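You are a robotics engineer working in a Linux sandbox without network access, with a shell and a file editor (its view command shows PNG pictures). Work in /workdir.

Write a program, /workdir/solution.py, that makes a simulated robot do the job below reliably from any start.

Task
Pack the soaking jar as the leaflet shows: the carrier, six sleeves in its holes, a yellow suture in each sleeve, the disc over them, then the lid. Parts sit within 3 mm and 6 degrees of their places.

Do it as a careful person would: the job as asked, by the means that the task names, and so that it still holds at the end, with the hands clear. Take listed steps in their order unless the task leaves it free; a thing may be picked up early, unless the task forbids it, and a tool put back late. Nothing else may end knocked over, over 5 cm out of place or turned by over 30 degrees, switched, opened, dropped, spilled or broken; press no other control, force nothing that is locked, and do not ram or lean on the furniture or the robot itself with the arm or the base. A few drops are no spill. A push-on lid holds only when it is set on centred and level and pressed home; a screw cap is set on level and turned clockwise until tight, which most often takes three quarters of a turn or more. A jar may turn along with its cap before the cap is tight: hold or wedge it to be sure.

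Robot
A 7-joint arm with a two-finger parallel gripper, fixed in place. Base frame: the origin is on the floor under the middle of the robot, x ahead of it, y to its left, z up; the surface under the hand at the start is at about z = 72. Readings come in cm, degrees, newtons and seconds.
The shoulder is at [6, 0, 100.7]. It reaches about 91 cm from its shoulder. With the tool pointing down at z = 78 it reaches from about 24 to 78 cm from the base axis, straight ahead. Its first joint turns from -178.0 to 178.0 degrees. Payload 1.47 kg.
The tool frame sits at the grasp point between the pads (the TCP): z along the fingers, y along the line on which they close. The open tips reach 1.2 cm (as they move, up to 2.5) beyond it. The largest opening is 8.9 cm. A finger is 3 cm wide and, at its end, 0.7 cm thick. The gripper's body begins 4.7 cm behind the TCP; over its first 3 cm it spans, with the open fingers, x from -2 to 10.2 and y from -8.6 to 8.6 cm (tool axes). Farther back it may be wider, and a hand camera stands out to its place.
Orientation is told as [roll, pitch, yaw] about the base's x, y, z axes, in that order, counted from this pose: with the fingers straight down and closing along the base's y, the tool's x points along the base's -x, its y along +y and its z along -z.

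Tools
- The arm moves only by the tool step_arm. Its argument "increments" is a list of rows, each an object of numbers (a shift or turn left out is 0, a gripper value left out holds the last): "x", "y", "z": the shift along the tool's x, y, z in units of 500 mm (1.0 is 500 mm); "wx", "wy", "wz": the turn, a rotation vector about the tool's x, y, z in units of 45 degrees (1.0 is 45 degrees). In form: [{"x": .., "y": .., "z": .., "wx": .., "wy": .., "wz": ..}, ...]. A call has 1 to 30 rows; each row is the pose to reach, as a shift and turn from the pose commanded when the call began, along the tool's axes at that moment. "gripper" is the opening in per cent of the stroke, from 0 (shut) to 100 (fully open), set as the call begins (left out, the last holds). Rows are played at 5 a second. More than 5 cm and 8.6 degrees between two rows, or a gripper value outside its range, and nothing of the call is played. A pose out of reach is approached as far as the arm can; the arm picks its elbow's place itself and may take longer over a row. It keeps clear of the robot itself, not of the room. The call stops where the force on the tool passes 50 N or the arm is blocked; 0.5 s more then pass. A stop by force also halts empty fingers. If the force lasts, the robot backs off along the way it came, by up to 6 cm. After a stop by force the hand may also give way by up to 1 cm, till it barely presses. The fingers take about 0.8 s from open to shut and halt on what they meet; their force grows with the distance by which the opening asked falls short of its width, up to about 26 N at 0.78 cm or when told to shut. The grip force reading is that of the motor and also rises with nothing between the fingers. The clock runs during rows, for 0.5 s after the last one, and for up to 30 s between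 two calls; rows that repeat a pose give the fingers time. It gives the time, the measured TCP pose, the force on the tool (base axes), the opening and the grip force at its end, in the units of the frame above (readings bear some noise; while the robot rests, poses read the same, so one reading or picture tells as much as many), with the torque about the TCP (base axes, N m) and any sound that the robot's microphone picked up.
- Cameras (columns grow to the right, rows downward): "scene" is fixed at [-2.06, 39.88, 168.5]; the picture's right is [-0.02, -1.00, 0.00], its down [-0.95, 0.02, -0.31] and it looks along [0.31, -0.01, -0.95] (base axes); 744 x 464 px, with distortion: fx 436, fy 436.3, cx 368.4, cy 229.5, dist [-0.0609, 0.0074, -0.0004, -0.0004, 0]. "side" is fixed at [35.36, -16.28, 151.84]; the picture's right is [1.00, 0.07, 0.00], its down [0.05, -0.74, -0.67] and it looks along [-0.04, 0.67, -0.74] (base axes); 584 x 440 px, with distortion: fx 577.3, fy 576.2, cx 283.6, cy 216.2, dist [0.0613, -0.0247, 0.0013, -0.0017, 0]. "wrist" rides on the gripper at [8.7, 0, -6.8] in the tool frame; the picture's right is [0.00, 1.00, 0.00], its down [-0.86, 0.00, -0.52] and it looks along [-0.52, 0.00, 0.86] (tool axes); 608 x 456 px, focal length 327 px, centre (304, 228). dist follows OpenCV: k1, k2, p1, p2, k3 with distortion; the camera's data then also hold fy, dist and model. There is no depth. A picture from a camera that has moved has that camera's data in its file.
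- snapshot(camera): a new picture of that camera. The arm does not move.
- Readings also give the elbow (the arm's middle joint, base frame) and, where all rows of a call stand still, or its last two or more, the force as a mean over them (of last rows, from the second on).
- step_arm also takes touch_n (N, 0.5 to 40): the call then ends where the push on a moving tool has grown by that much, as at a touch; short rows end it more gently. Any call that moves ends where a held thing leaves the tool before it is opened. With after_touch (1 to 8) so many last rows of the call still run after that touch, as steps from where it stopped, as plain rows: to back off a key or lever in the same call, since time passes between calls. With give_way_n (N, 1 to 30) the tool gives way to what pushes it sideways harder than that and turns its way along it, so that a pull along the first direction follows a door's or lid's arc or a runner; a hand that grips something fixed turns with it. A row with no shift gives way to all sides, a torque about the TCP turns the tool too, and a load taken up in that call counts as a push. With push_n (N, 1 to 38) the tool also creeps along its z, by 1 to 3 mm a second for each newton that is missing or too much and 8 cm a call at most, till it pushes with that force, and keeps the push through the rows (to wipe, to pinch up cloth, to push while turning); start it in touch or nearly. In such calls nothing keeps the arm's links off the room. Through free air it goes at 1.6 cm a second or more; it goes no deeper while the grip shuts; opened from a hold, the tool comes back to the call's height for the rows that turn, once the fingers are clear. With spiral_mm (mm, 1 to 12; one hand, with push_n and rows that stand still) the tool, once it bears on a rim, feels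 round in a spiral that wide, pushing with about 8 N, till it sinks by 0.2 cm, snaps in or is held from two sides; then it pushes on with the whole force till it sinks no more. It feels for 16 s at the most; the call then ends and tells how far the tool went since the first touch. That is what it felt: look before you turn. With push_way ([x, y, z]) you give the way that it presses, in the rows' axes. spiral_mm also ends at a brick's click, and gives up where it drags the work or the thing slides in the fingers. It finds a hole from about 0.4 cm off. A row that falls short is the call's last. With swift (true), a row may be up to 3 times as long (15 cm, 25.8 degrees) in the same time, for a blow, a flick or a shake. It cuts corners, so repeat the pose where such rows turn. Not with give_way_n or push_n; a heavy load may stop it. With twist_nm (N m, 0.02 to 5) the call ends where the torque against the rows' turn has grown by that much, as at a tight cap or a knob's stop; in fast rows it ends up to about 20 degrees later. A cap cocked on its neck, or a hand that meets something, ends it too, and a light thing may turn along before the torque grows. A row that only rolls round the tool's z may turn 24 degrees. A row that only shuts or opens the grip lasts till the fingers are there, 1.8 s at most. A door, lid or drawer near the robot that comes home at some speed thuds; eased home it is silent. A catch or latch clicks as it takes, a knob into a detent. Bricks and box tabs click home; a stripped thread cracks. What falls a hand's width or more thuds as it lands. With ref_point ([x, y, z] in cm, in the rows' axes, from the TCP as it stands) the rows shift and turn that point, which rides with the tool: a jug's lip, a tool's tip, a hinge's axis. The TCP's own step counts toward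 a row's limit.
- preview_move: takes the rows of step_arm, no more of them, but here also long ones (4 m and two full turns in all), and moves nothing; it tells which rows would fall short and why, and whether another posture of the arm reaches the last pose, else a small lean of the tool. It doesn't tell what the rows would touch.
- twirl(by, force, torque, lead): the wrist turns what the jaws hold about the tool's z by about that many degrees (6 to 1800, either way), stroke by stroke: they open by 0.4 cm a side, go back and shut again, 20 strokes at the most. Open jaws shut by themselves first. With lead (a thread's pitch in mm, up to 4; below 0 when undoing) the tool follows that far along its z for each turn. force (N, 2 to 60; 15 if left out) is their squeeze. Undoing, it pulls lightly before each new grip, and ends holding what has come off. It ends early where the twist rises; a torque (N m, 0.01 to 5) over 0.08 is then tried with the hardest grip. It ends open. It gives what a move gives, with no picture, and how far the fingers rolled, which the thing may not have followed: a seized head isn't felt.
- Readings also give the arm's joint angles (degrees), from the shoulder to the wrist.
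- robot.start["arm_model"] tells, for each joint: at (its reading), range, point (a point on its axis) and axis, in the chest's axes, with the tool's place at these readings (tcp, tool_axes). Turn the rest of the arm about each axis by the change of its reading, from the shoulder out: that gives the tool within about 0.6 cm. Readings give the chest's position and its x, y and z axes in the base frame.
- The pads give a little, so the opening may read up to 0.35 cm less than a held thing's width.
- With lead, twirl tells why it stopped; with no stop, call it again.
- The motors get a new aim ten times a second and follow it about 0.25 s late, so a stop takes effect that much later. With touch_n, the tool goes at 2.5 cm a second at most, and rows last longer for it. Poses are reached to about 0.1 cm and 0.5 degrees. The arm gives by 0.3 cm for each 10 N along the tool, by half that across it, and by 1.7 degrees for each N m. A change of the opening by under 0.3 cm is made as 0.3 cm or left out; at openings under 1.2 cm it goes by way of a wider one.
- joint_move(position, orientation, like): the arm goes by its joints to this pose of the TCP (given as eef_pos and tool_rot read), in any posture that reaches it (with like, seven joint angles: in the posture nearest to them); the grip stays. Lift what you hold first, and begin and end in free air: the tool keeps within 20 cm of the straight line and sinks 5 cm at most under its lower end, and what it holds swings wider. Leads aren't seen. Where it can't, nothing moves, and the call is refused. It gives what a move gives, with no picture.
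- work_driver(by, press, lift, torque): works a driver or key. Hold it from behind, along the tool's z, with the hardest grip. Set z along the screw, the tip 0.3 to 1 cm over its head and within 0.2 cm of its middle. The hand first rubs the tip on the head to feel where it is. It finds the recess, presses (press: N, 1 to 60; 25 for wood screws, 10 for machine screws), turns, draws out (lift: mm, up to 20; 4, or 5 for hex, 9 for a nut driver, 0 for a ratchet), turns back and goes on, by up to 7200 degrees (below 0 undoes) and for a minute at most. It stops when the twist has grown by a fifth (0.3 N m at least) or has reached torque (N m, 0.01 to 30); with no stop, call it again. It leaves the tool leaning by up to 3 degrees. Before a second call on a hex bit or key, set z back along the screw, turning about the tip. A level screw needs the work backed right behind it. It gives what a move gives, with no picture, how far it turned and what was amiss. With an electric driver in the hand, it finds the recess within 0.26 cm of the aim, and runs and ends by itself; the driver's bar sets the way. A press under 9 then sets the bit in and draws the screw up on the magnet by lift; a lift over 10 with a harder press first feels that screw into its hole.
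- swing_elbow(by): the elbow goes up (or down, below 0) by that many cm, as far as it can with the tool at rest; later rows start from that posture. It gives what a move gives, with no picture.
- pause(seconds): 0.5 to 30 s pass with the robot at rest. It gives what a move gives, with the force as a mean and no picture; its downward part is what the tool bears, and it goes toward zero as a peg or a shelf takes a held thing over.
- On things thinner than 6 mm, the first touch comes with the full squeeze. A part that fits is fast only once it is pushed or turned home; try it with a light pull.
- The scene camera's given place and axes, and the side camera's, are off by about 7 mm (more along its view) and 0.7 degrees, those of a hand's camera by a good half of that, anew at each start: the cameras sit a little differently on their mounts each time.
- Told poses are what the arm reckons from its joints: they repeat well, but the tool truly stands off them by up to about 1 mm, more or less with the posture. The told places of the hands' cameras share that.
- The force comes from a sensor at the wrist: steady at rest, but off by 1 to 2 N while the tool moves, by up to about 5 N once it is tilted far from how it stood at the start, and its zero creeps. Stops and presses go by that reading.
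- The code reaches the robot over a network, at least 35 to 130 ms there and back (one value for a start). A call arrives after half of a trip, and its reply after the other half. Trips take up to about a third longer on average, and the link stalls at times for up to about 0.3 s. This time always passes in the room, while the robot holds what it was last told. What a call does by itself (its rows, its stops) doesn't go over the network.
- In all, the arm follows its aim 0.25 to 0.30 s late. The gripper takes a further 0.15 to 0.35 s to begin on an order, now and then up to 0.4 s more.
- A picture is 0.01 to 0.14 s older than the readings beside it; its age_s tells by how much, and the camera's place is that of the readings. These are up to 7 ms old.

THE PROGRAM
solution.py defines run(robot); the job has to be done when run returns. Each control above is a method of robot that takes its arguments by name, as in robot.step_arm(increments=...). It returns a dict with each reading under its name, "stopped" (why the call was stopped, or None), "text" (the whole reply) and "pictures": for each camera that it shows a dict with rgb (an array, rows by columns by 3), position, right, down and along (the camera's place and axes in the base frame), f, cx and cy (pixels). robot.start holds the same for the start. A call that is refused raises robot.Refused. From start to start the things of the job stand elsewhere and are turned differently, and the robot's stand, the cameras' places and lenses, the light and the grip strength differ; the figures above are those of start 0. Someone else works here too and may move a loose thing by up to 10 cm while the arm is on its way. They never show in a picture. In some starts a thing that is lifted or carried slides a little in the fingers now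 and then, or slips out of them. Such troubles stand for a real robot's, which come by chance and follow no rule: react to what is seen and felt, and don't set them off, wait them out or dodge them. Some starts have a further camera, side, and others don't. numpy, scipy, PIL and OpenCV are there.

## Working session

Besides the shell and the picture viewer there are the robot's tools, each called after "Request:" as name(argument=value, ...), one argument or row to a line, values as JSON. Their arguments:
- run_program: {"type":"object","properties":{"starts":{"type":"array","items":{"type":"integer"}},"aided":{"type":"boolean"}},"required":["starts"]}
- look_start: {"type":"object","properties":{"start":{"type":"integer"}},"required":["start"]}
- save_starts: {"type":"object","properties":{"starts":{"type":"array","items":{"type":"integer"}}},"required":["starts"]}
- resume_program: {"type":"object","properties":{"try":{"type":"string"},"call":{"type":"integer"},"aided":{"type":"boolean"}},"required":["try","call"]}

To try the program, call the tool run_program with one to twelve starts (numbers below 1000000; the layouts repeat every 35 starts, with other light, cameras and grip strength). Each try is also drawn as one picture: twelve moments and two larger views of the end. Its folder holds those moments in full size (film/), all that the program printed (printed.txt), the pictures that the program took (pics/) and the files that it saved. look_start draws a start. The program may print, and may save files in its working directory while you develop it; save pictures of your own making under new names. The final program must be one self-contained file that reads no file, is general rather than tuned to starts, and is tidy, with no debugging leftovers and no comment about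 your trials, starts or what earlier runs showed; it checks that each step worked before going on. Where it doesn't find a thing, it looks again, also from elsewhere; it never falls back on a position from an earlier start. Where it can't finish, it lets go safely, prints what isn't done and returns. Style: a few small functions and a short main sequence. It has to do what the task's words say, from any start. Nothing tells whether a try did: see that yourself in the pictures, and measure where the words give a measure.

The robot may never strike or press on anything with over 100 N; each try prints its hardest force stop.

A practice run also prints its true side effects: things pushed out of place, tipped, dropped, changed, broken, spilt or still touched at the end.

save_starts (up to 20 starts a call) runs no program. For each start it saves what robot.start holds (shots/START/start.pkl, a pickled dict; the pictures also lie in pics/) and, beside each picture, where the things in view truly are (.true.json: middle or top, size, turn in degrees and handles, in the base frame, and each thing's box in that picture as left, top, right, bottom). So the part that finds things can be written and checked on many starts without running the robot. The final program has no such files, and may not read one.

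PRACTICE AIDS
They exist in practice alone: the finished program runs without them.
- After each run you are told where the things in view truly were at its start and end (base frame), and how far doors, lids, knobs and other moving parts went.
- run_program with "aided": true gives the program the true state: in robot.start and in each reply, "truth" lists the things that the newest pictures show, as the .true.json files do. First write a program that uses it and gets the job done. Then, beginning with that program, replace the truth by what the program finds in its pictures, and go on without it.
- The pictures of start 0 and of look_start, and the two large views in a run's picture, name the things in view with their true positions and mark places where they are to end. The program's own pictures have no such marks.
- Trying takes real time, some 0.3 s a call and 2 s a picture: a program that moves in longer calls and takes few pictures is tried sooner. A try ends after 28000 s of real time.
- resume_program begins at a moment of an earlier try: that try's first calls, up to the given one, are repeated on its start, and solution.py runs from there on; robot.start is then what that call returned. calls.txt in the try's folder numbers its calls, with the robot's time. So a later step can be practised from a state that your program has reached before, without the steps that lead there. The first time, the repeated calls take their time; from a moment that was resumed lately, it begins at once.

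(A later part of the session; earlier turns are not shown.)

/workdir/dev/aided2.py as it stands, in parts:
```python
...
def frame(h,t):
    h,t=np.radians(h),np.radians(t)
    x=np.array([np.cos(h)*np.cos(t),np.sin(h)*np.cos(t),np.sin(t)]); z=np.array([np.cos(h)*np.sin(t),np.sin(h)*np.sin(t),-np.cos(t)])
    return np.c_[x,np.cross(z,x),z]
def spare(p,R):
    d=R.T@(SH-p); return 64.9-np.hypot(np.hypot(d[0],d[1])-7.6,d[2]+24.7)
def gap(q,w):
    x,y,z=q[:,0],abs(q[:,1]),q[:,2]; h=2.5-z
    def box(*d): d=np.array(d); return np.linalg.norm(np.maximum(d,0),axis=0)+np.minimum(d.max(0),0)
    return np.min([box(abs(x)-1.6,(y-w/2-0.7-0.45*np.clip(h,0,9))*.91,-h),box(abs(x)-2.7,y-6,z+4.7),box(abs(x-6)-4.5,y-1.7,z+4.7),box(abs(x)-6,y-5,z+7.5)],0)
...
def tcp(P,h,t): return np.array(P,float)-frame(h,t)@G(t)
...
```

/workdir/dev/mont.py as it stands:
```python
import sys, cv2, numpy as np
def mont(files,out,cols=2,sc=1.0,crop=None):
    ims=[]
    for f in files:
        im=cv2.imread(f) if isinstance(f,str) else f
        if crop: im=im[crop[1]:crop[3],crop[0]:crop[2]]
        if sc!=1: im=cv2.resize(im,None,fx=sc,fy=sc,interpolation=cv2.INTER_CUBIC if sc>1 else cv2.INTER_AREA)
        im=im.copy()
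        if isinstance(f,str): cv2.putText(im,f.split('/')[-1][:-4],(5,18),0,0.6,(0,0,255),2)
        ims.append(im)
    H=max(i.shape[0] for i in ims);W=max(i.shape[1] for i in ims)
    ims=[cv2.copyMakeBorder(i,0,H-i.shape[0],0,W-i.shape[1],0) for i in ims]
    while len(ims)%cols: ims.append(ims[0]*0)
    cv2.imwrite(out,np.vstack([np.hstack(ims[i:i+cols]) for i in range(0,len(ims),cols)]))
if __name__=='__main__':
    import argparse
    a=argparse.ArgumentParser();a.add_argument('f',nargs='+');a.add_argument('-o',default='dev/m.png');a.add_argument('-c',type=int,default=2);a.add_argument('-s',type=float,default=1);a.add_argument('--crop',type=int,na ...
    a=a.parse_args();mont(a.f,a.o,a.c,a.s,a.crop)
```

View /workdir/dev/m.png

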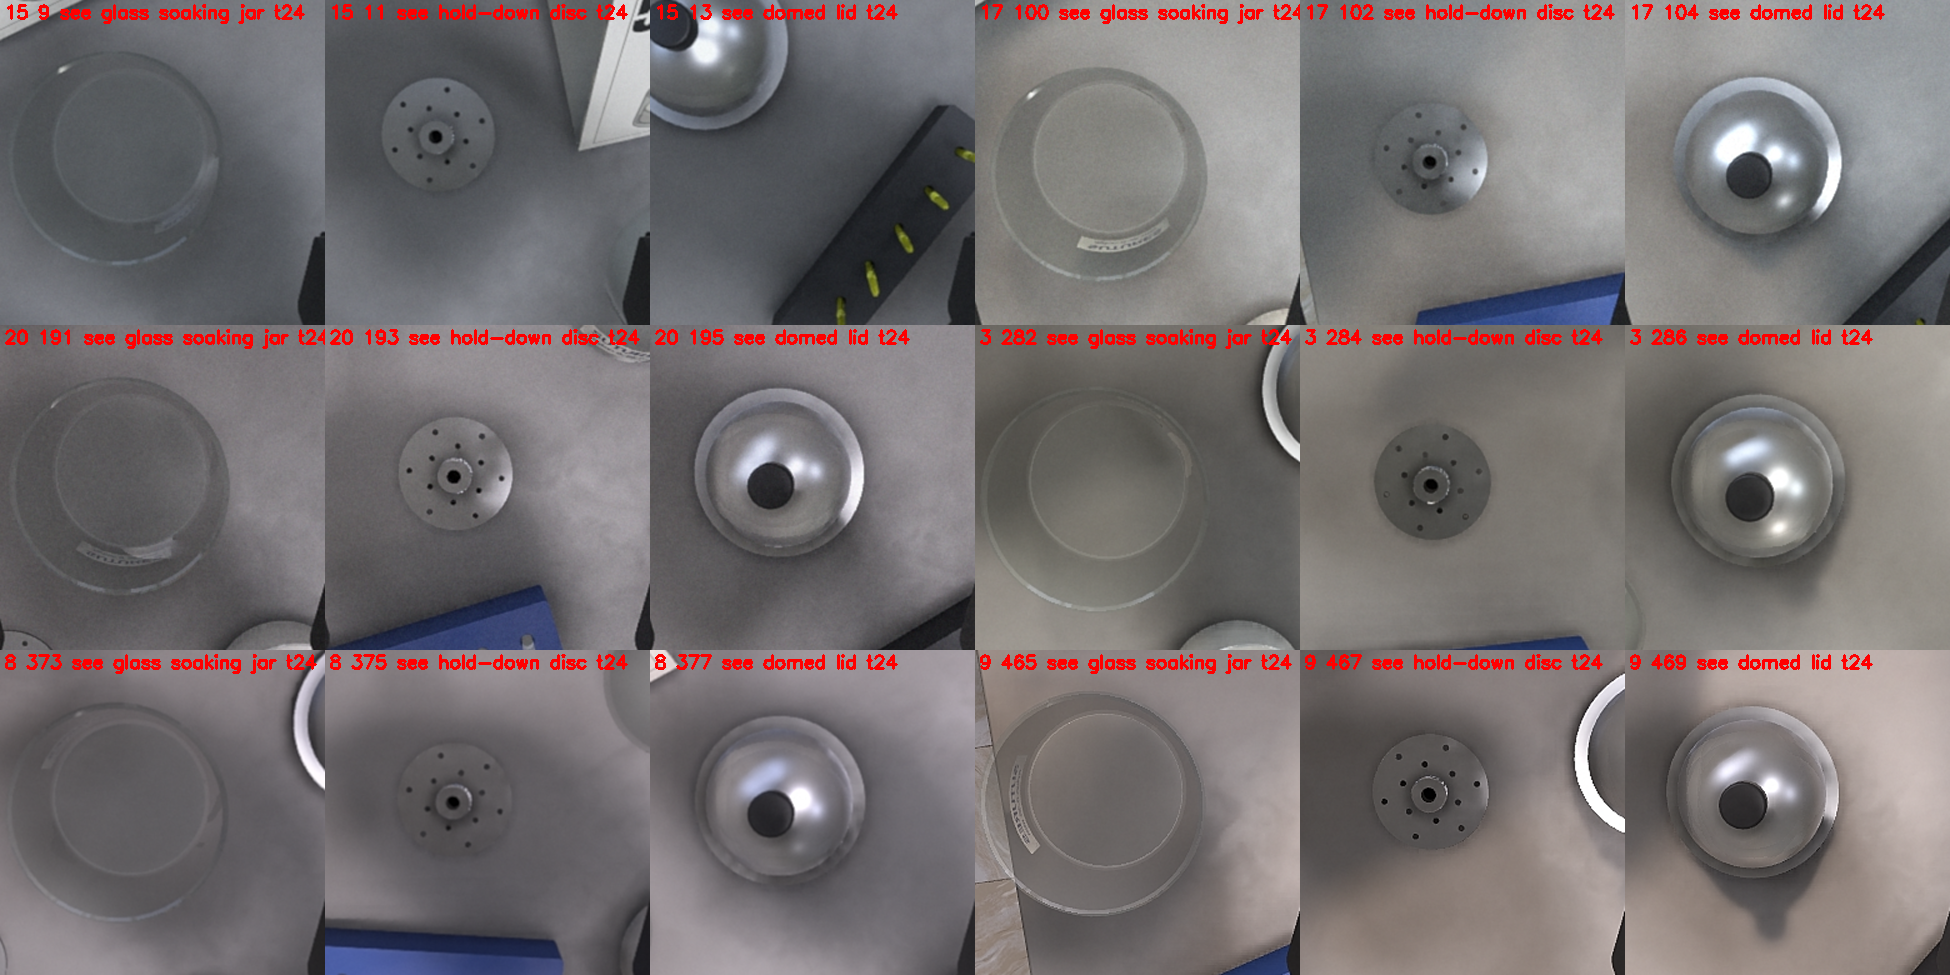

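```bash
cd /workdir && cat > dev/vis0.py <<'E'
import cv2, numpy as np, pickle, glob
from scipy.optimize import least_squares, minimize
from scipy.spatial.transform import Rotation as Rot
np.set_printoptions(precision=2,suppress=True,linewidth=190)
def unit(a):
    a=np.radians(a); return np.stack([np.cos(a),np.sin(a),0*a],-1)
class View:
    def __init__(s,pic,p,R,w,mount):
        s.pic=pic; s.told=np.array(pic['position']),np.c_[pic['right'],pic['down'],pic['along']]
        s.f,s.c=pic['f'],np.array([pic['cx'],pic['cy']]); s.mount(mount)
        g=pic['rgb'].astype(np.float32).mean(2); m=np.zeros(g.shape,np.uint8)
        tip=2.6-1.3*(w/8.88)**2
        for side in (1,-1):
            q=np.array([[x,side*(w/2+y),z] for x in(-1.6,1.6) for y,z in((-.1,tip),(.9,tip),(-.1,-3),(4,-3))])
            cv2.fillConvexPoly(m,cv2.convexHull(s.project(p+q@R.T).astype(np.int32)),1)
        s.m=m; s.gray=np.where(m,np.nan,cv2.GaussianBlur(g,(0,0),.7)).astype(np.float32)
    def mount(s,x):
        o,A=s.told; s.o,s.A=o+A@x[:3],A@Rot.from_rotvec(x[3:],degrees=True).as_matrix()
    def project(s,P):
        q=(P-s.o)@s.A; return q[...,:2]/q[...,2:]*s.f+s.c
    def sample(s,P,img=None):
        uv=s.project(P).astype(np.float32); sh=uv.shape[:-1]; uv=uv.reshape(-1,sh[-1],2)
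        return np.vstack([cv2.remap(s.gray if img is None else img,uv[i:i+30000],None,cv2.INTER_LINEAR,borderValue=np.nan) for i in range(0,len(uv),30000)]).reshape(sh)
def load(d): return pickle.load(open(d+'/log.pkl','rb'))
def tr(l,n): return [t for t in l['truth'] if t['name']==n]
C,J,D,L,S,U='suture carrier','glass soaking jar','hold-down disc','domed lid','needle sleeve','suture hank'
def holes(v,c,yaw,z):
    out=[]
    a=unit(np.arange(0,360,15.)); px=np.linalg.norm(v.o-[*c,z])/v.f
    for k in range(6):
        h=np.r_[c,z]+2.9*unit(yaw+60.*k)
        for span in (.8,.1):
            g=np.linspace(-span,span,21); P=h+np.stack([*np.meshgrid(g,g),np.zeros((21,21))],-1).reshape(-1,1,3)
            sc=np.arcsinh((v.sample(P+a*(.38+px))-v.sample(P+a*(.38-px)))/10).mean(1)
            if np.isnan(sc).all(): break
            h=P[np.nanargmax(sc),0]
        if not np.isnan(sc).any() and sc.max()>2: out.append((k,v.project(h)))
    return out
if __name__=='__main__':
  M={}
  for d in sorted(glob.glob('runs/008*')):
    Lg=[l for l in load(d) if l['tag'] in('cal','survey','carrier pre') and tr(l,C)]; t=tr(Lg[-1],C)[0]
    V=[View(l['pic'],l['p'],l['R'],l['w'],np.zeros(6)) for l in Lg]
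    obs=[(v,k,uv) for v in V for k,uv in holes(v,t['centre'][:2],t['yaw'],75.4)]
    def res(x):
        for v in V: v.mount(x[:6])
        return np.r_[np.ravel([v.project(x[6:9]+x[10]*unit(x[9]+60.*k))-uv for v,k,uv in obs]),x[:6]*.3]
    s=least_squares(res,np.r_[np.zeros(6),t['centre'][:2],75.4,t['yaw'],2.9],loss='soft_l1',f_scale=.4)
    print(d,len(obs),s.x[:6],s.x[6:8]-t['centre'][:2],s.x[8],s.x[9]-t['yaw'],s.x[10],s.fun.std().round(2),np.sqrt(np.diag(np.linalg.inv(s.jac.T@s.jac)))*.3)
    M[d]=s.x[:6]
  pickle.dump(M,open('dev/mounts.pkl','wb'))
  mont=[np.where(v.m[...,None],v.pic['rgb']//2+np.uint8([0,0,100]),v.pic['rgb']) for v in V[2:4]+V[-1:]]
  l=[l for l in load(d) if l['tag']=='sleeve hover'][0]; v=View(l['pic'],l['p'],l['R'],l['w'],s.x[:6]); mont.append(np.where(v.m[...,None],v.pic['rgb']//2+np.uint8([0,0,100]),v.pic['rgb']))
  cv2.imwrite('dev/m.png',np.vstack([np.hstack(mont[:2]),np.hstack(mont[2:])])[:,:,::-1])
E
python3 dev/vis0.py
```

```text
runs/008_start15 47 [ 0.46  0.17 -0.25 -0.1  -0.1  -0.12] [ 0.07 -0.08] 75.19967617385495 -0.2935754250108431 2.8993903274415596 0.22 [0.02 0.05 0.04 0.08 0.04 0.05 0.   0.   0.03 0.09 0.01]
runs/008_start17 46 [ 0.1  -0.47 -0.26  0.23  0.19 -0.42] [-0.08 -0.01] 75.38725987554524 -0.016657464925124543 2.8830015644646263 0.43 [0.03 0.04 0.05 0.08 0.08 0.08 0.   0.   0.06 0.1  0.01]
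runs/008_start20 44 [ 0.08  0.11 -0.14 -0.04  0.33 -0.27] [-0.03 -0.08] 75.24806485577852 0.3403996211186211 2.907174000643354 0.28 [0.02 0.04 0.03 0.07 0.05 0.06 0.   0.   0.03 0.09 0.01]
runs/008_start3 48 [ 0.09 -0.57  0.72 -0.19  0.02 -0.01] [0.07 0.01] 75.25150463539002 -0.07543602596619792 2.899963388982014 0.51 [0.02 0.05 0.04 0.08 0.04 0.04 0.   0.   0.03 0.09 0.01]
runs/008_start8 47 [ 0.33  0.04  0.16  0.01  0.1  -0.07] [-0.09  0.03] 75.23989671186165 -0.49867936894624165 2.904810913454055 0.38 [0.02 0.04 0.04 0.08 0.05 0.05 0.   0.   0.04 0.09 0.01]
runs/008_start9 49 [ 0.36  0.18  0.5  -0.66 -0.16  0.18] [0.11 0.03] 75.24955054855444 0.3588440516285232 2.893189394648112 0.21 [0.02 0.04 0.03 0.07 0.04 0.04 0.   0.   0.03 0.08 0.01]
```

View /workdir/dev/m.png

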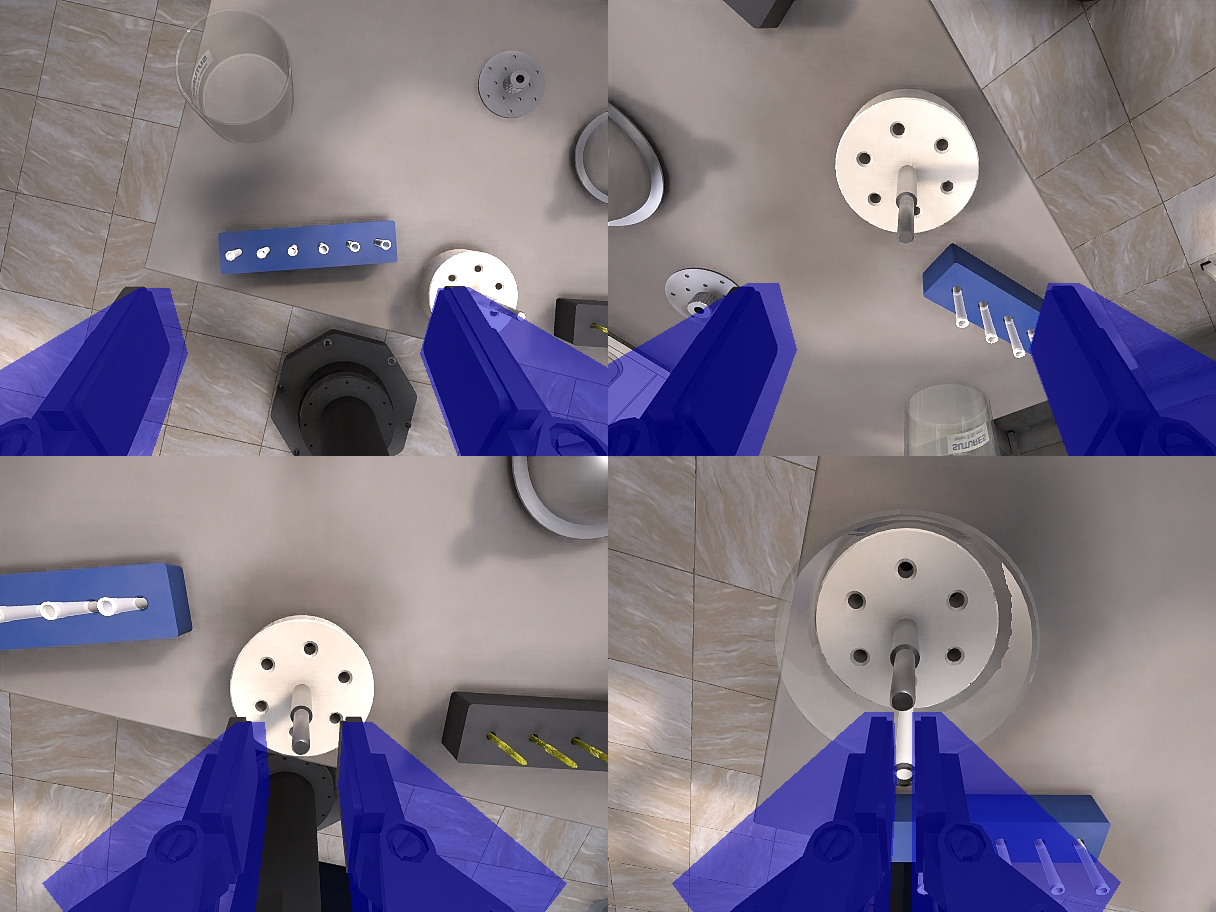

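```bash
cd /workdir && cat > dev/tomo.py <<'E'
import sys; sys.path.insert(0,'dev')
from vis0 import *
from mont import mont
M=pickle.load(open('dev/mounts.pkl','rb'))
def prof(v,c,r,z,n=96,orbit=None):
    a=unit(np.arange(n)*360./n); px=np.linalg.norm(v.o-[*c,z.mean()])/v.f*.7
    P=np.r_[c,0]+z[:,None,None,None]*np.array([0,0,1.]); rr=r[None,:,None,None]
    d=v.sample(P+a*(rr+px))-v.sample(P+a*(rr-px)); return np.arcsinh(d.reshape(len(z),len(r),12,-1).mean(3)/1.5)
def centre(v,c,rings):
    def f(x): return -sum(np.nan_to_num((lambda d:d*s if s else abs(d))(prof(v,x,np.array([r]),np.array([z])))).mean() for r,z,s in rings)
    return minimize(f,c,method='Nelder-Mead',options=dict(initial_simplex=c+np.array([[0,0],[.06,0],[0,.06]]),xatol=.005)).x
jobs={'jar':(J,('see '+J,'survey'),[(5.2,80,0),(5,72.6,-1)],(4.4,5.7),(71.5,81)),
'carrier':(C,('cal','survey','carrier pre'),[(4.7,75.4,-1)],(4.2,5.2),(71.5,76.5)),
'stem':(C,('cal','carrier pre'),[(4.7,75.4,-1)],(.1,.9),(75,84)),
'disc':(D,('see '+D,'survey','disc pre'),[(.43,73.6,1),(3.8,72.2,0)],(.1,4.2),(71.5,74.5)),
'lid':(L,('see '+L,'survey','lid pre'),[(1.2,78.8,1),(5.5,72.9,0)],(.6,6),(71.5,80))}
import matplotlib; matplotlib.use('Agg'); import matplotlib.pyplot as plt
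fig,ax=plt.subplots(2,5,figsize=(24,11))
for i,(nm,(n,tags,rings,rr,zz)) in enumerate(jobs.items()):
    r=np.linspace(*rr,90); z=np.linspace(*zz,70); A=[]
    for d in M:
        for l in load(d):
            if l['tag'] in tags and tr(l,n):
                v=View(l['pic'],l['p'],l['R'],l['w'],M[d]); c=np.array(tr(l,n)[0]['centre'][:2])
                c2=centre(v,c,rings); A.append(prof(v,c2 if np.linalg.norm(c2-c)<.2 else c,r,z))
    A=np.concatenate(A,2)
    ax[0,i].imshow(np.nanmean(A,2),extent=[*rr,*zz],origin='lower',aspect='auto',cmap='bwr',vmin=-3,vmax=3); ax[0,i].set_title(nm); 
    plt.colorbar(ax[1,i].imshow(np.nanmean(abs(A),2),extent=[*rr,*zz],origin='lower',aspect='auto',cmap='nipy_spectral'))
    from scipy.ndimage import maximum_filter
    for nm2,m in (('signed',np.nanmean(A,2)),('abs',np.nanmean(abs(A),2))):
        k=np.argwhere(maximum_filter(abs(m),7)==abs(m)); k=sorted(k,key=lambda k:-abs(m[tuple(k)]))[:7]
        print(nm,nm2,['%.2f %.2f: %.2f'%(r[b],z[a]-72,m[a,b]) for a,b in k])
plt.tight_layout(); plt.savefig('dev/m.png',dpi=75)
E
python3 dev/tomo.py 2>&1 | grep -v Warn
```

```text
Traceback (most recent call last):
  File "/workdir/dev/tomo.py", line 17, in <module>
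    import matplotlib; matplotlib.use('Agg'); import matplotlib.pyplot as plt
    ^^^^^^^^^^^^^^^^^
ModuleNotFoundError: No module named 'matplotlib'
```

View /workdir/dev/m.png

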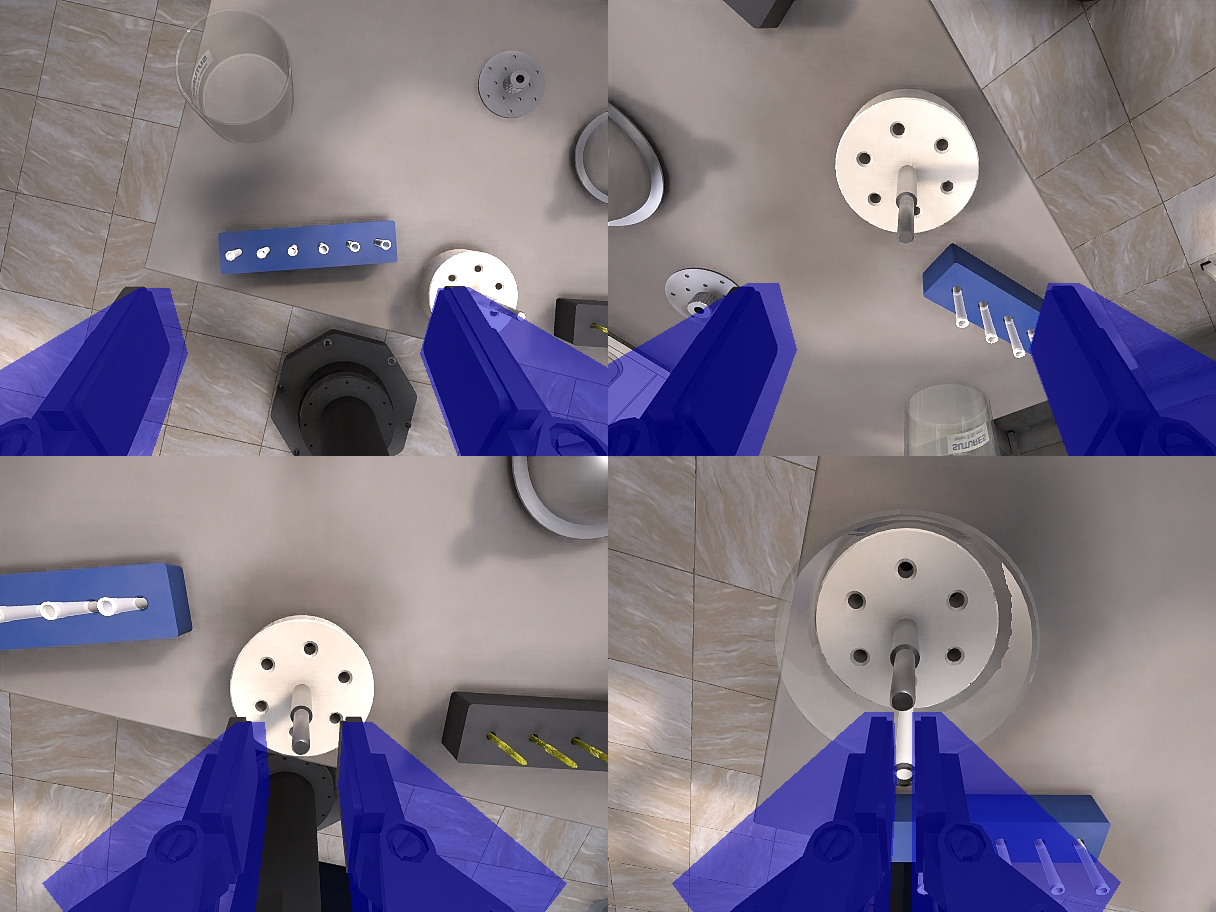

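```bash
cd /workdir && python3 - <<'E'
s=open('dev/tomo.py').read()
s=s.replace("import matplotlib; matplotlib.use('Agg'); import matplotlib.pyplot as plt\nfig,ax=plt.subplots(2,5,figsize=(24,11))","top=[];bot=[]")
a=s.index("    ax[0,i].imshow"); b=s.index("    from scipy.ndimage")
s=s[:a]+"""    def im(m,lo,hi):
        o=cv2.applyColorMap(cv2.resize(np.clip((np.nan_to_num(m[::-1])-lo)/(hi-lo)*255,0,255).astype(np.uint8),(360,400)),cv2.COLORMAP_TURBO); cv2.putText(o,'%s r%s z%s'%(nm,rr,zz),(3,15),0,.5,(255,255,255),1); return o
    top.append(im(np.nanmean(A,2),-3,3)); m=np.nanmean(abs(A),2); bot.append(im(m,m.min(),m.max()))
"""+s[b:]
s=s.replace("plt.tight_layout(); plt.savefig('dev/m.png',dpi=75)","mont(top+bot,'dev/m.png',5)")
open('dev/tomo.py','w').write(s)
E
python3 dev/tomo.py 2>&1 | grep -v Warn
```

```text
jar signed ['5.01 0.60: -1.47', '5.45 6.80: 1.32', '5.00 7.90: 0.90', '4.90 8.17: 0.87', '4.68 5.42: -0.80', '5.67 4.73: 0.78', '4.52 2.53: -0.75']
jar abs ['5.01 0.60: 2.05', '5.17 0.19: 2.01', '5.25 0.05: 2.01', '5.20 8.04: 1.91', '5.09 7.76: 1.90', '5.28 7.90: 1.90', '5.00 7.90: 1.90']
carrier signed ['4.67 3.41: -4.22', '4.63 -0.21: -1.21', '5.20 2.98: 0.50', '5.16 -0.36: 0.36', '4.20 1.67: 0.11']
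carrier abs ['4.67 3.41: 4.22', '4.71 0.44: 2.21', '5.00 0.01: 1.61', '4.35 -0.14: 1.59', '4.20 0.22: 1.56', '4.47 0.88: 1.54', '4.36 0.95: 1.53']
stem signed ['0.44 9.78: 2.62', '0.59 7.43: 2.28', '0.62 3.52: 1.87', '0.13 6.52: 1.64', '0.85 4.17: 1.61', '0.90 3.39: 1.40', '0.84 3.26: 1.39']
stem abs ['0.32 11.09: 3.38', '0.59 7.43: 3.16', '0.44 9.91: 2.92', '0.10 10.57: 2.51', '0.14 6.52: 2.46', '0.61 3.52: 2.16', '0.10 11.48: 2.00']
disc signed ['0.42 1.63: 4.20', '2.03 0.33: 1.86', '3.79 0.41: -1.37', '1.16 0.98: -1.29', '1.11 1.46: -1.21', '3.23 0.28: 1.11', '4.11 0.37: 1.11']
disc abs ['0.42 1.63: 4.20', '3.79 0.20: 2.74', '0.38 0.02: 2.54', '1.07 1.50: 2.53', '1.16 0.54: 2.48', '0.79 -0.50: 1.98', '2.03 0.28: 1.98']
lid signed ['1.21 6.77: 3.58', '5.51 0.98: -3.12', '4.54 1.96: 1.99', '4.67 1.10: 1.90', '5.94 0.98: 1.51', '2.66 3.20: -1.27', '2.91 2.33: -1.27']
lid abs ['1.21 6.77: 3.69', '5.51 0.98: 3.43', '4.60 1.84: 2.78', '4.79 -0.01: 2.09', '1.57 2.33: 1.84', '1.69 4.06: 1.83', '1.57 3.07: 1.83']
```

View /workdir/dev/m.png

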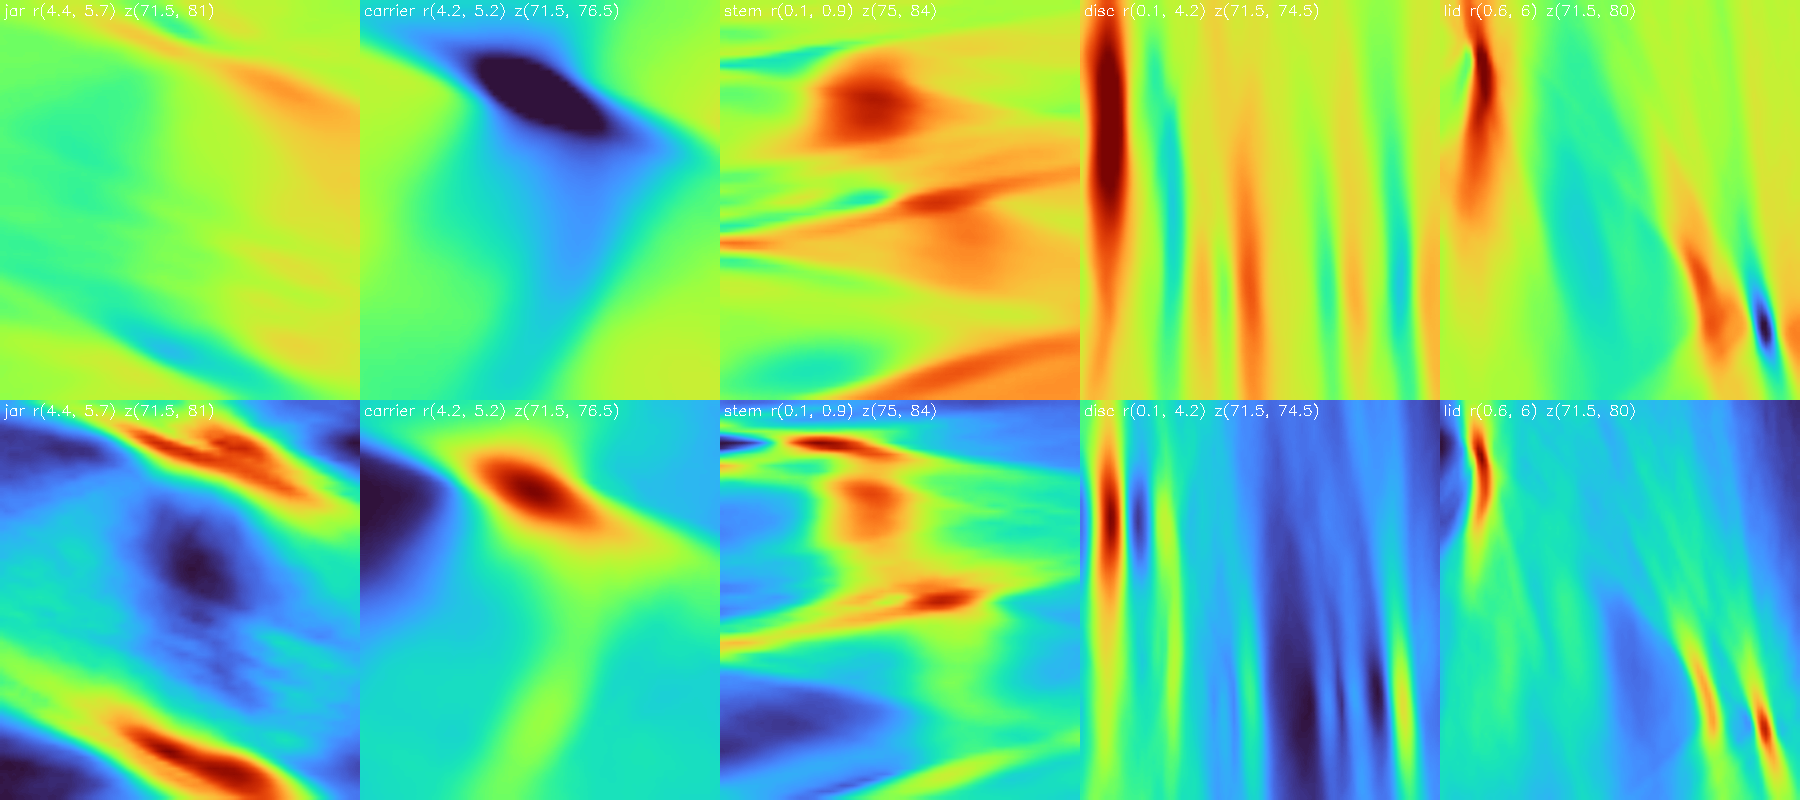

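```bash
cd /workdir && cat > /tmp/c.py <<'E'
exec(open('dev/aided2.py').read().split('class Hand')[0])
G=lambda t:np.array([-1,0,2.45])
def ringpts(c,r,z,n=40): a=np.linspace(0,2*np.pi,n,endpoint=False); return np.c_[c[0]+r*np.cos(a),c[1]+r*np.sin(a),np.full(n,z)]
def rod(c,r,z0,z1): return np.vstack([ringpts(c,r,z,8) for z in np.arange(z1,z0,-.5)])
for zB,w0,w1,nm in((79.8,.84,1.5,'sleeve'),(81.5,.45,1.3,'suture')):
 for dist in (66,72,77.5):
  c=np.array([6+dist,0]); obs=np.vstack([rod(c,.4,79,83.6),ringpts(c,5.3,80,60),ringpts(c,5,80,60)])
  print(nm,dist)
  for a in range(0,181,30):
    P=np.r_[c+2.9*np.array([np.cos(np.radians(a)),np.sin(np.radians(a))]),zB]; o=[]
    for t in (12,15,18,21,24,27,30,36,42):
        best=(-9,0)
        for h in range(-150,151,5):
            R=frame(h,t)
            if min(spare(tcp([P[0],P[1],z],h,t),R) for z in (zB,89.8))<.6: continue
            g=min(gap((obs-tcp(P,h,t))@R,w).min() for w in(w0,w1))
            if min(g,.8)-abs(h)*.001>best[0]: best=(min(g,.8)-abs(h)*.001,h,g)
        o.append('%5.2f/%4d'%(best[2],best[1]) if best[0]>-9 else '    --    ')
    print('%4d'%a,' '.join(o))
E
python3 /tmp/c.py
```

```text
sleeve 66
   0  0.16/   0  0.25/   0  0.34/   0  0.37/   0  0.14/   0 -0.10/   0 -0.33/   0 -0.32/ -90 -0.29/ -85
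  30  0.16/  30  0.25/  30  0.34/  25  0.38/  25  0.15/  25 -0.09/  25 -0.07/ -90  0.08/ -85  0.16/ -80
  60  0.16/  60  0.25/  60  0.34/  55  0.38/  60  0.15/  60 -0.05/ -70  0.02/ -70  0.12/ -70  0.15/ -50
  90  0.16/  90  0.25/  90  0.34/  85  0.37/  90  0.21/ -90  0.22/ -90  0.23/ -90  0.41/ -90  0.51/ -90
 120  0.16/ 120  0.25/ 120  0.34/ 115  0.38/ 115  0.23/ -60  0.23/ -60  0.24/ -60  0.42/ -60  0.51/ -60
 150  0.16/ 150  0.25/ 150  0.31/ 140  0.11/ -25  0.22/ -25  0.23/ -25  0.24/ -25  0.42/ -25  0.51/ -30
 180  0.01/   0  0.19/-145  0.02/   0  0.10/   0  0.21/   0  0.22/   0  0.23/   0  0.41/   0  0.51/   0
sleeve 72
   0     --      0.25/   0  0.34/   0  0.37/   0  0.14/   0 -0.10/   0 -0.33/   0 -0.81/   0 -0.66/ -70
  30  0.12/  10  0.25/  30  0.34/  25  0.38/  25  0.15/  25 -0.09/  25 -0.32/  25 -0.27/ -65  0.02/ -70
  60  0.11/  25  0.25/  55  0.34/  55  0.38/  60  0.15/  60 -0.09/  60  0.02/ -70  0.12/ -70  0.15/ -50
  90  0.11/  55  0.21/  70  0.30/  70  0.29/  75  0.07/ -70  0.14/ -75  0.14/ -75  0.34/ -75  0.30/ -75
 120  0.09/  80  0.17/  80  0.11/  85  0.11/ -60  0.23/ -60  0.23/ -60  0.24/ -60  0.42/ -60  0.51/ -60
 150  0.02/ -25  0.03/ -25  0.04/ -25  0.11/ -25  0.22/ -25  0.23/ -25  0.24/ -25  0.42/ -25  0.51/ -30
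 180  0.01/   0  0.02/   0  0.02/   0  0.10/   0  0.21/   0  0.22/   0  0.23/   0  0.41/   0  0.51/   0
sleeve 77.5
   0     --         --         --         --         --     -0.10/   0 -0.33/   0 -0.81/   0 -1.28/   0
  30     --         --         --         --      0.06/  15 -0.09/  25 -0.32/  25 -0.59/ -45 -0.41/ -50
  60     --         --         --     -0.78/   5 -0.20/  30 -0.25/  40 -0.32/ -40 -0.02/ -50  0.15/ -50
  90     --         --     -0.53/  -5 -0.26/ -30 -0.15/ -35 -0.05/ -35  0.00/ -35  0.11/ -35  0.16/ -20
 120     --     -0.39/ -10 -0.18/ -30  0.04/ -40  0.17/ -50  0.21/ -55  0.22/ -55  0.42/ -60  0.51/ -60
 150     --      0.03/ -25  0.04/ -25  0.11/ -25  0.22/ -25  0.23/ -25  0.24/ -25  0.42/ -25  0.51/ -30
 180  0.01/   0  0.02/   0  0.02/   0  0.10/   0  0.21/   0  0.22/   0  0.23/   0  0.41/   0  0.51/   0
suture 66
   0  1.41/   0  1.27/   0  1.13/   0  0.98/   0  0.83/   0  0.67/   0  0.52/   0  0.33/ -90  0.32/ -85
  30  1.03/   0  0.90/   0  0.87/   5  0.82/  10  0.81/  20  0.69/  25  0.53/  25  0.42/ -75  0.50/ -80
  60  0.92/  25  0.91/  30  0.88/  35  0.82/  40  0.83/  55  0.69/  60  0.53/  60  0.42/ -40  0.50/ -45
  90  0.90/  55  0.91/  60  0.89/  65  0.84/  70  0.80/  80  0.67/  90  0.52/  90  0.41/ -15  0.49/ -15
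 120  0.90/  85  0.90/  90  0.87/  95  0.82/ 100  0.81/ 110  0.69/ 115  0.50/ 110  0.42/  10  0.56/ -60
 150  0.92/ 115  0.91/ 120  0.88/ 125  0.82/ 130  0.49/ 120  0.32/  50  0.35/  50  0.42/  45  0.56/ -25
 180  0.90/-145  0.91/-150  0.48/ 140  0.25/ -80  0.28/ -80  0.30/  75  0.27/   0  0.38/   0  0.54/   0
suture 72
   0     --      1.27/   0  1.13/   0  0.98/   0  0.83/   0  0.67/   0  0.52/   0  0.19/   0 -0.06/ -70
  30  1.03/   0  0.90/   0  0.87/   5  0.82/  10  0.81/  20  0.69/  25  0.53/  25  0.37/ -65  0.47/ -70
  60  0.92/  25  0.91/  30  0.88/  35  0.82/  40  0.83/  55  0.69/  60  0.53/  60  0.42/ -40  0.50/ -45
  90  0.90/  55  0.91/  60  0.89/  65  0.84/  70  0.75/  75  0.60/  75  0.48/  80  0.41/ -15  0.49/ -15
 120  0.75/  80  0.62/  80  0.63/  85  0.49/  85  0.29/  15  0.32/  15  0.35/  15  0.42/  10  0.56/ -60
 150  0.21/  55  0.23/  55  0.24/  55  0.26/  50  0.29/  50  0.32/  50  0.35/  50  0.42/  45  0.56/ -25
 180  0.19/ -85  0.21/ -80  0.23/ -80  0.25/ -80  0.28/ -80  0.30/  75  0.27/   0  0.38/   0  0.54/   0
suture 77.5
   0     --         --         --         --         --      0.67/   0  0.52/   0  0.19/   0 -0.15/   0
  30     --         --         --         --      0.75/  15  0.69/  25  0.53/  25  0.20/  25  0.20/ -50
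  60     --         --         --     -0.09/   5  0.49/  30  0.52/  40  0.43/  45  0.42/ -40  0.50/ -45
  90     --         --      0.23/  -5  0.25/ -10  0.28/ -10  0.31/ -10  0.34/ -10  0.41/ -15  0.49/ -15
 120     --      0.15/  10  0.24/  20  0.26/  15  0.29/  15  0.32/  15  0.35/  15  0.42/  10  0.56/ -60
 150     --      0.08/  35  0.21/  45  0.26/  50  0.29/  50  0.32/  50  0.35/  50  0.42/  45  0.56/ -25
 180 -0.03/   0  0.02/   0  0.12/   0  0.13/   0  0.13/   0  0.24/ -65  0.27/   0  0.38/   0  0.54/   0
```

```bash
cd /workdir && sed -i 's/np.array(\[-1,0,2.45\])/np.array([-1.2,0,2.45])/; s/(79.8,.84,1.5/(80.3,.84,1.4/; s/for dist in (66,72,77.5)/for dist in (72,77.5)/' /tmp/c.py && sed -i "1s/.*/exec(open('dev\/aided2.py').read().split('class Hand')[0].replace('abs(x)-1.6','abs(x)-1.5'))/" /tmp/c.py && python3 /tmp/c.py | head -24
```

```text
sleeve 72
   0     --      0.73/   0  0.82/   0  0.85/   0  0.64/   0  0.43/   0  0.22/   0 -0.22/   0 -0.47/ -70
  30  0.61/  10  0.73/  25  0.81/  25  0.83/  20  0.65/  25  0.44/  25  0.23/  25 -0.07/ -65  0.06/ -70
  60  0.61/  40  0.73/  55  0.81/  55  0.81/  50  0.65/  60  0.44/  60  0.23/  60  0.10/ -65  0.24/ -65
  90  0.58/  50  0.67/  70  0.74/  65  0.77/  75  0.56/  75  0.35/  75  0.18/  80  0.31/ -75  0.38/ -75
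 120  0.58/  80  0.61/  80  0.56/  85  0.36/  85  0.16/  85  0.13/ -60  0.15/ -60  0.39/ -60  0.47/ -60
 150  0.04/  90 -0.07/ -25 -0.03/ -25  0.10/ -25  0.12/ -25  0.13/ -25  0.15/ -25  0.39/ -25  0.47/ -25
 180 -0.09/   0 -0.08/   0 -0.04/   0  0.10/   0  0.11/   0  0.12/   0  0.14/   0  0.38/   0  0.46/   0
sleeve 77.5
   0     --         --         --         --         --      0.43/   0  0.22/   0 -0.22/   0 -0.65/   0
  30     --         --         --         --      0.49/  10  0.44/  25  0.23/  25 -0.21/  25 -0.21/ -50
  60     --         --         --         --      0.18/  25  0.19/  35  0.13/  45  0.01/ -50  0.21/ -55
  90     --         --         --     -0.25/ -10 -0.22/ -10 -0.08/ -45 -0.02/ -45  0.11/ -35  0.26/ -35
 120     --         --     -0.22/ -20 -0.06/ -40  0.07/ -50  0.08/ -50  0.13/ -55  0.39/ -60  0.47/ -60
 150     --     -0.07/ -25 -0.03/ -25  0.10/ -25  0.12/ -25  0.13/ -25  0.15/ -25  0.39/ -25  0.47/ -25
 180     --     -0.08/   0 -0.04/   0  0.10/   0  0.11/   0  0.12/   0  0.14/   0  0.38/   0  0.46/   0
suture 72
   0     --      1.57/   0  1.43/   0  1.28/   0  1.13/   0  0.97/   0  0.82/   0  0.49/   0  0.15/   0
  30  1.33/   0  1.20/   0  1.06/   0  0.92/   0  0.88/   5  0.82/  10  0.80/  20  0.50/  25  0.47/ -70
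  60  0.89/  15  0.94/  20  0.81/  20  0.81/  25  0.89/  35  0.82/  40  0.81/  55  0.50/  60  0.50/ -45
  90  0.88/  45  0.92/  50  0.94/  55  0.80/  55  0.90/  65  0.84/  70  0.78/  80  0.41/ -15  0.49/ -15
 120  0.89/  75  0.92/  80  0.93/  85  0.79/  85  0.65/  85  0.51/  85  0.35/  15  0.42/  10  0.50/  10
 150  0.31/  90  0.23/  55  0.24/  55  0.26/  50  0.29/  50  0.32/  50  0.35/  50  0.42/  45  0.50/ -25
 180  0.19/ -85  0.21/ -80  0.23/ -80  0.25/ -80  0.28/  80  0.30/ -75  0.34/ -75  0.41/ -75  0.49/   0
```

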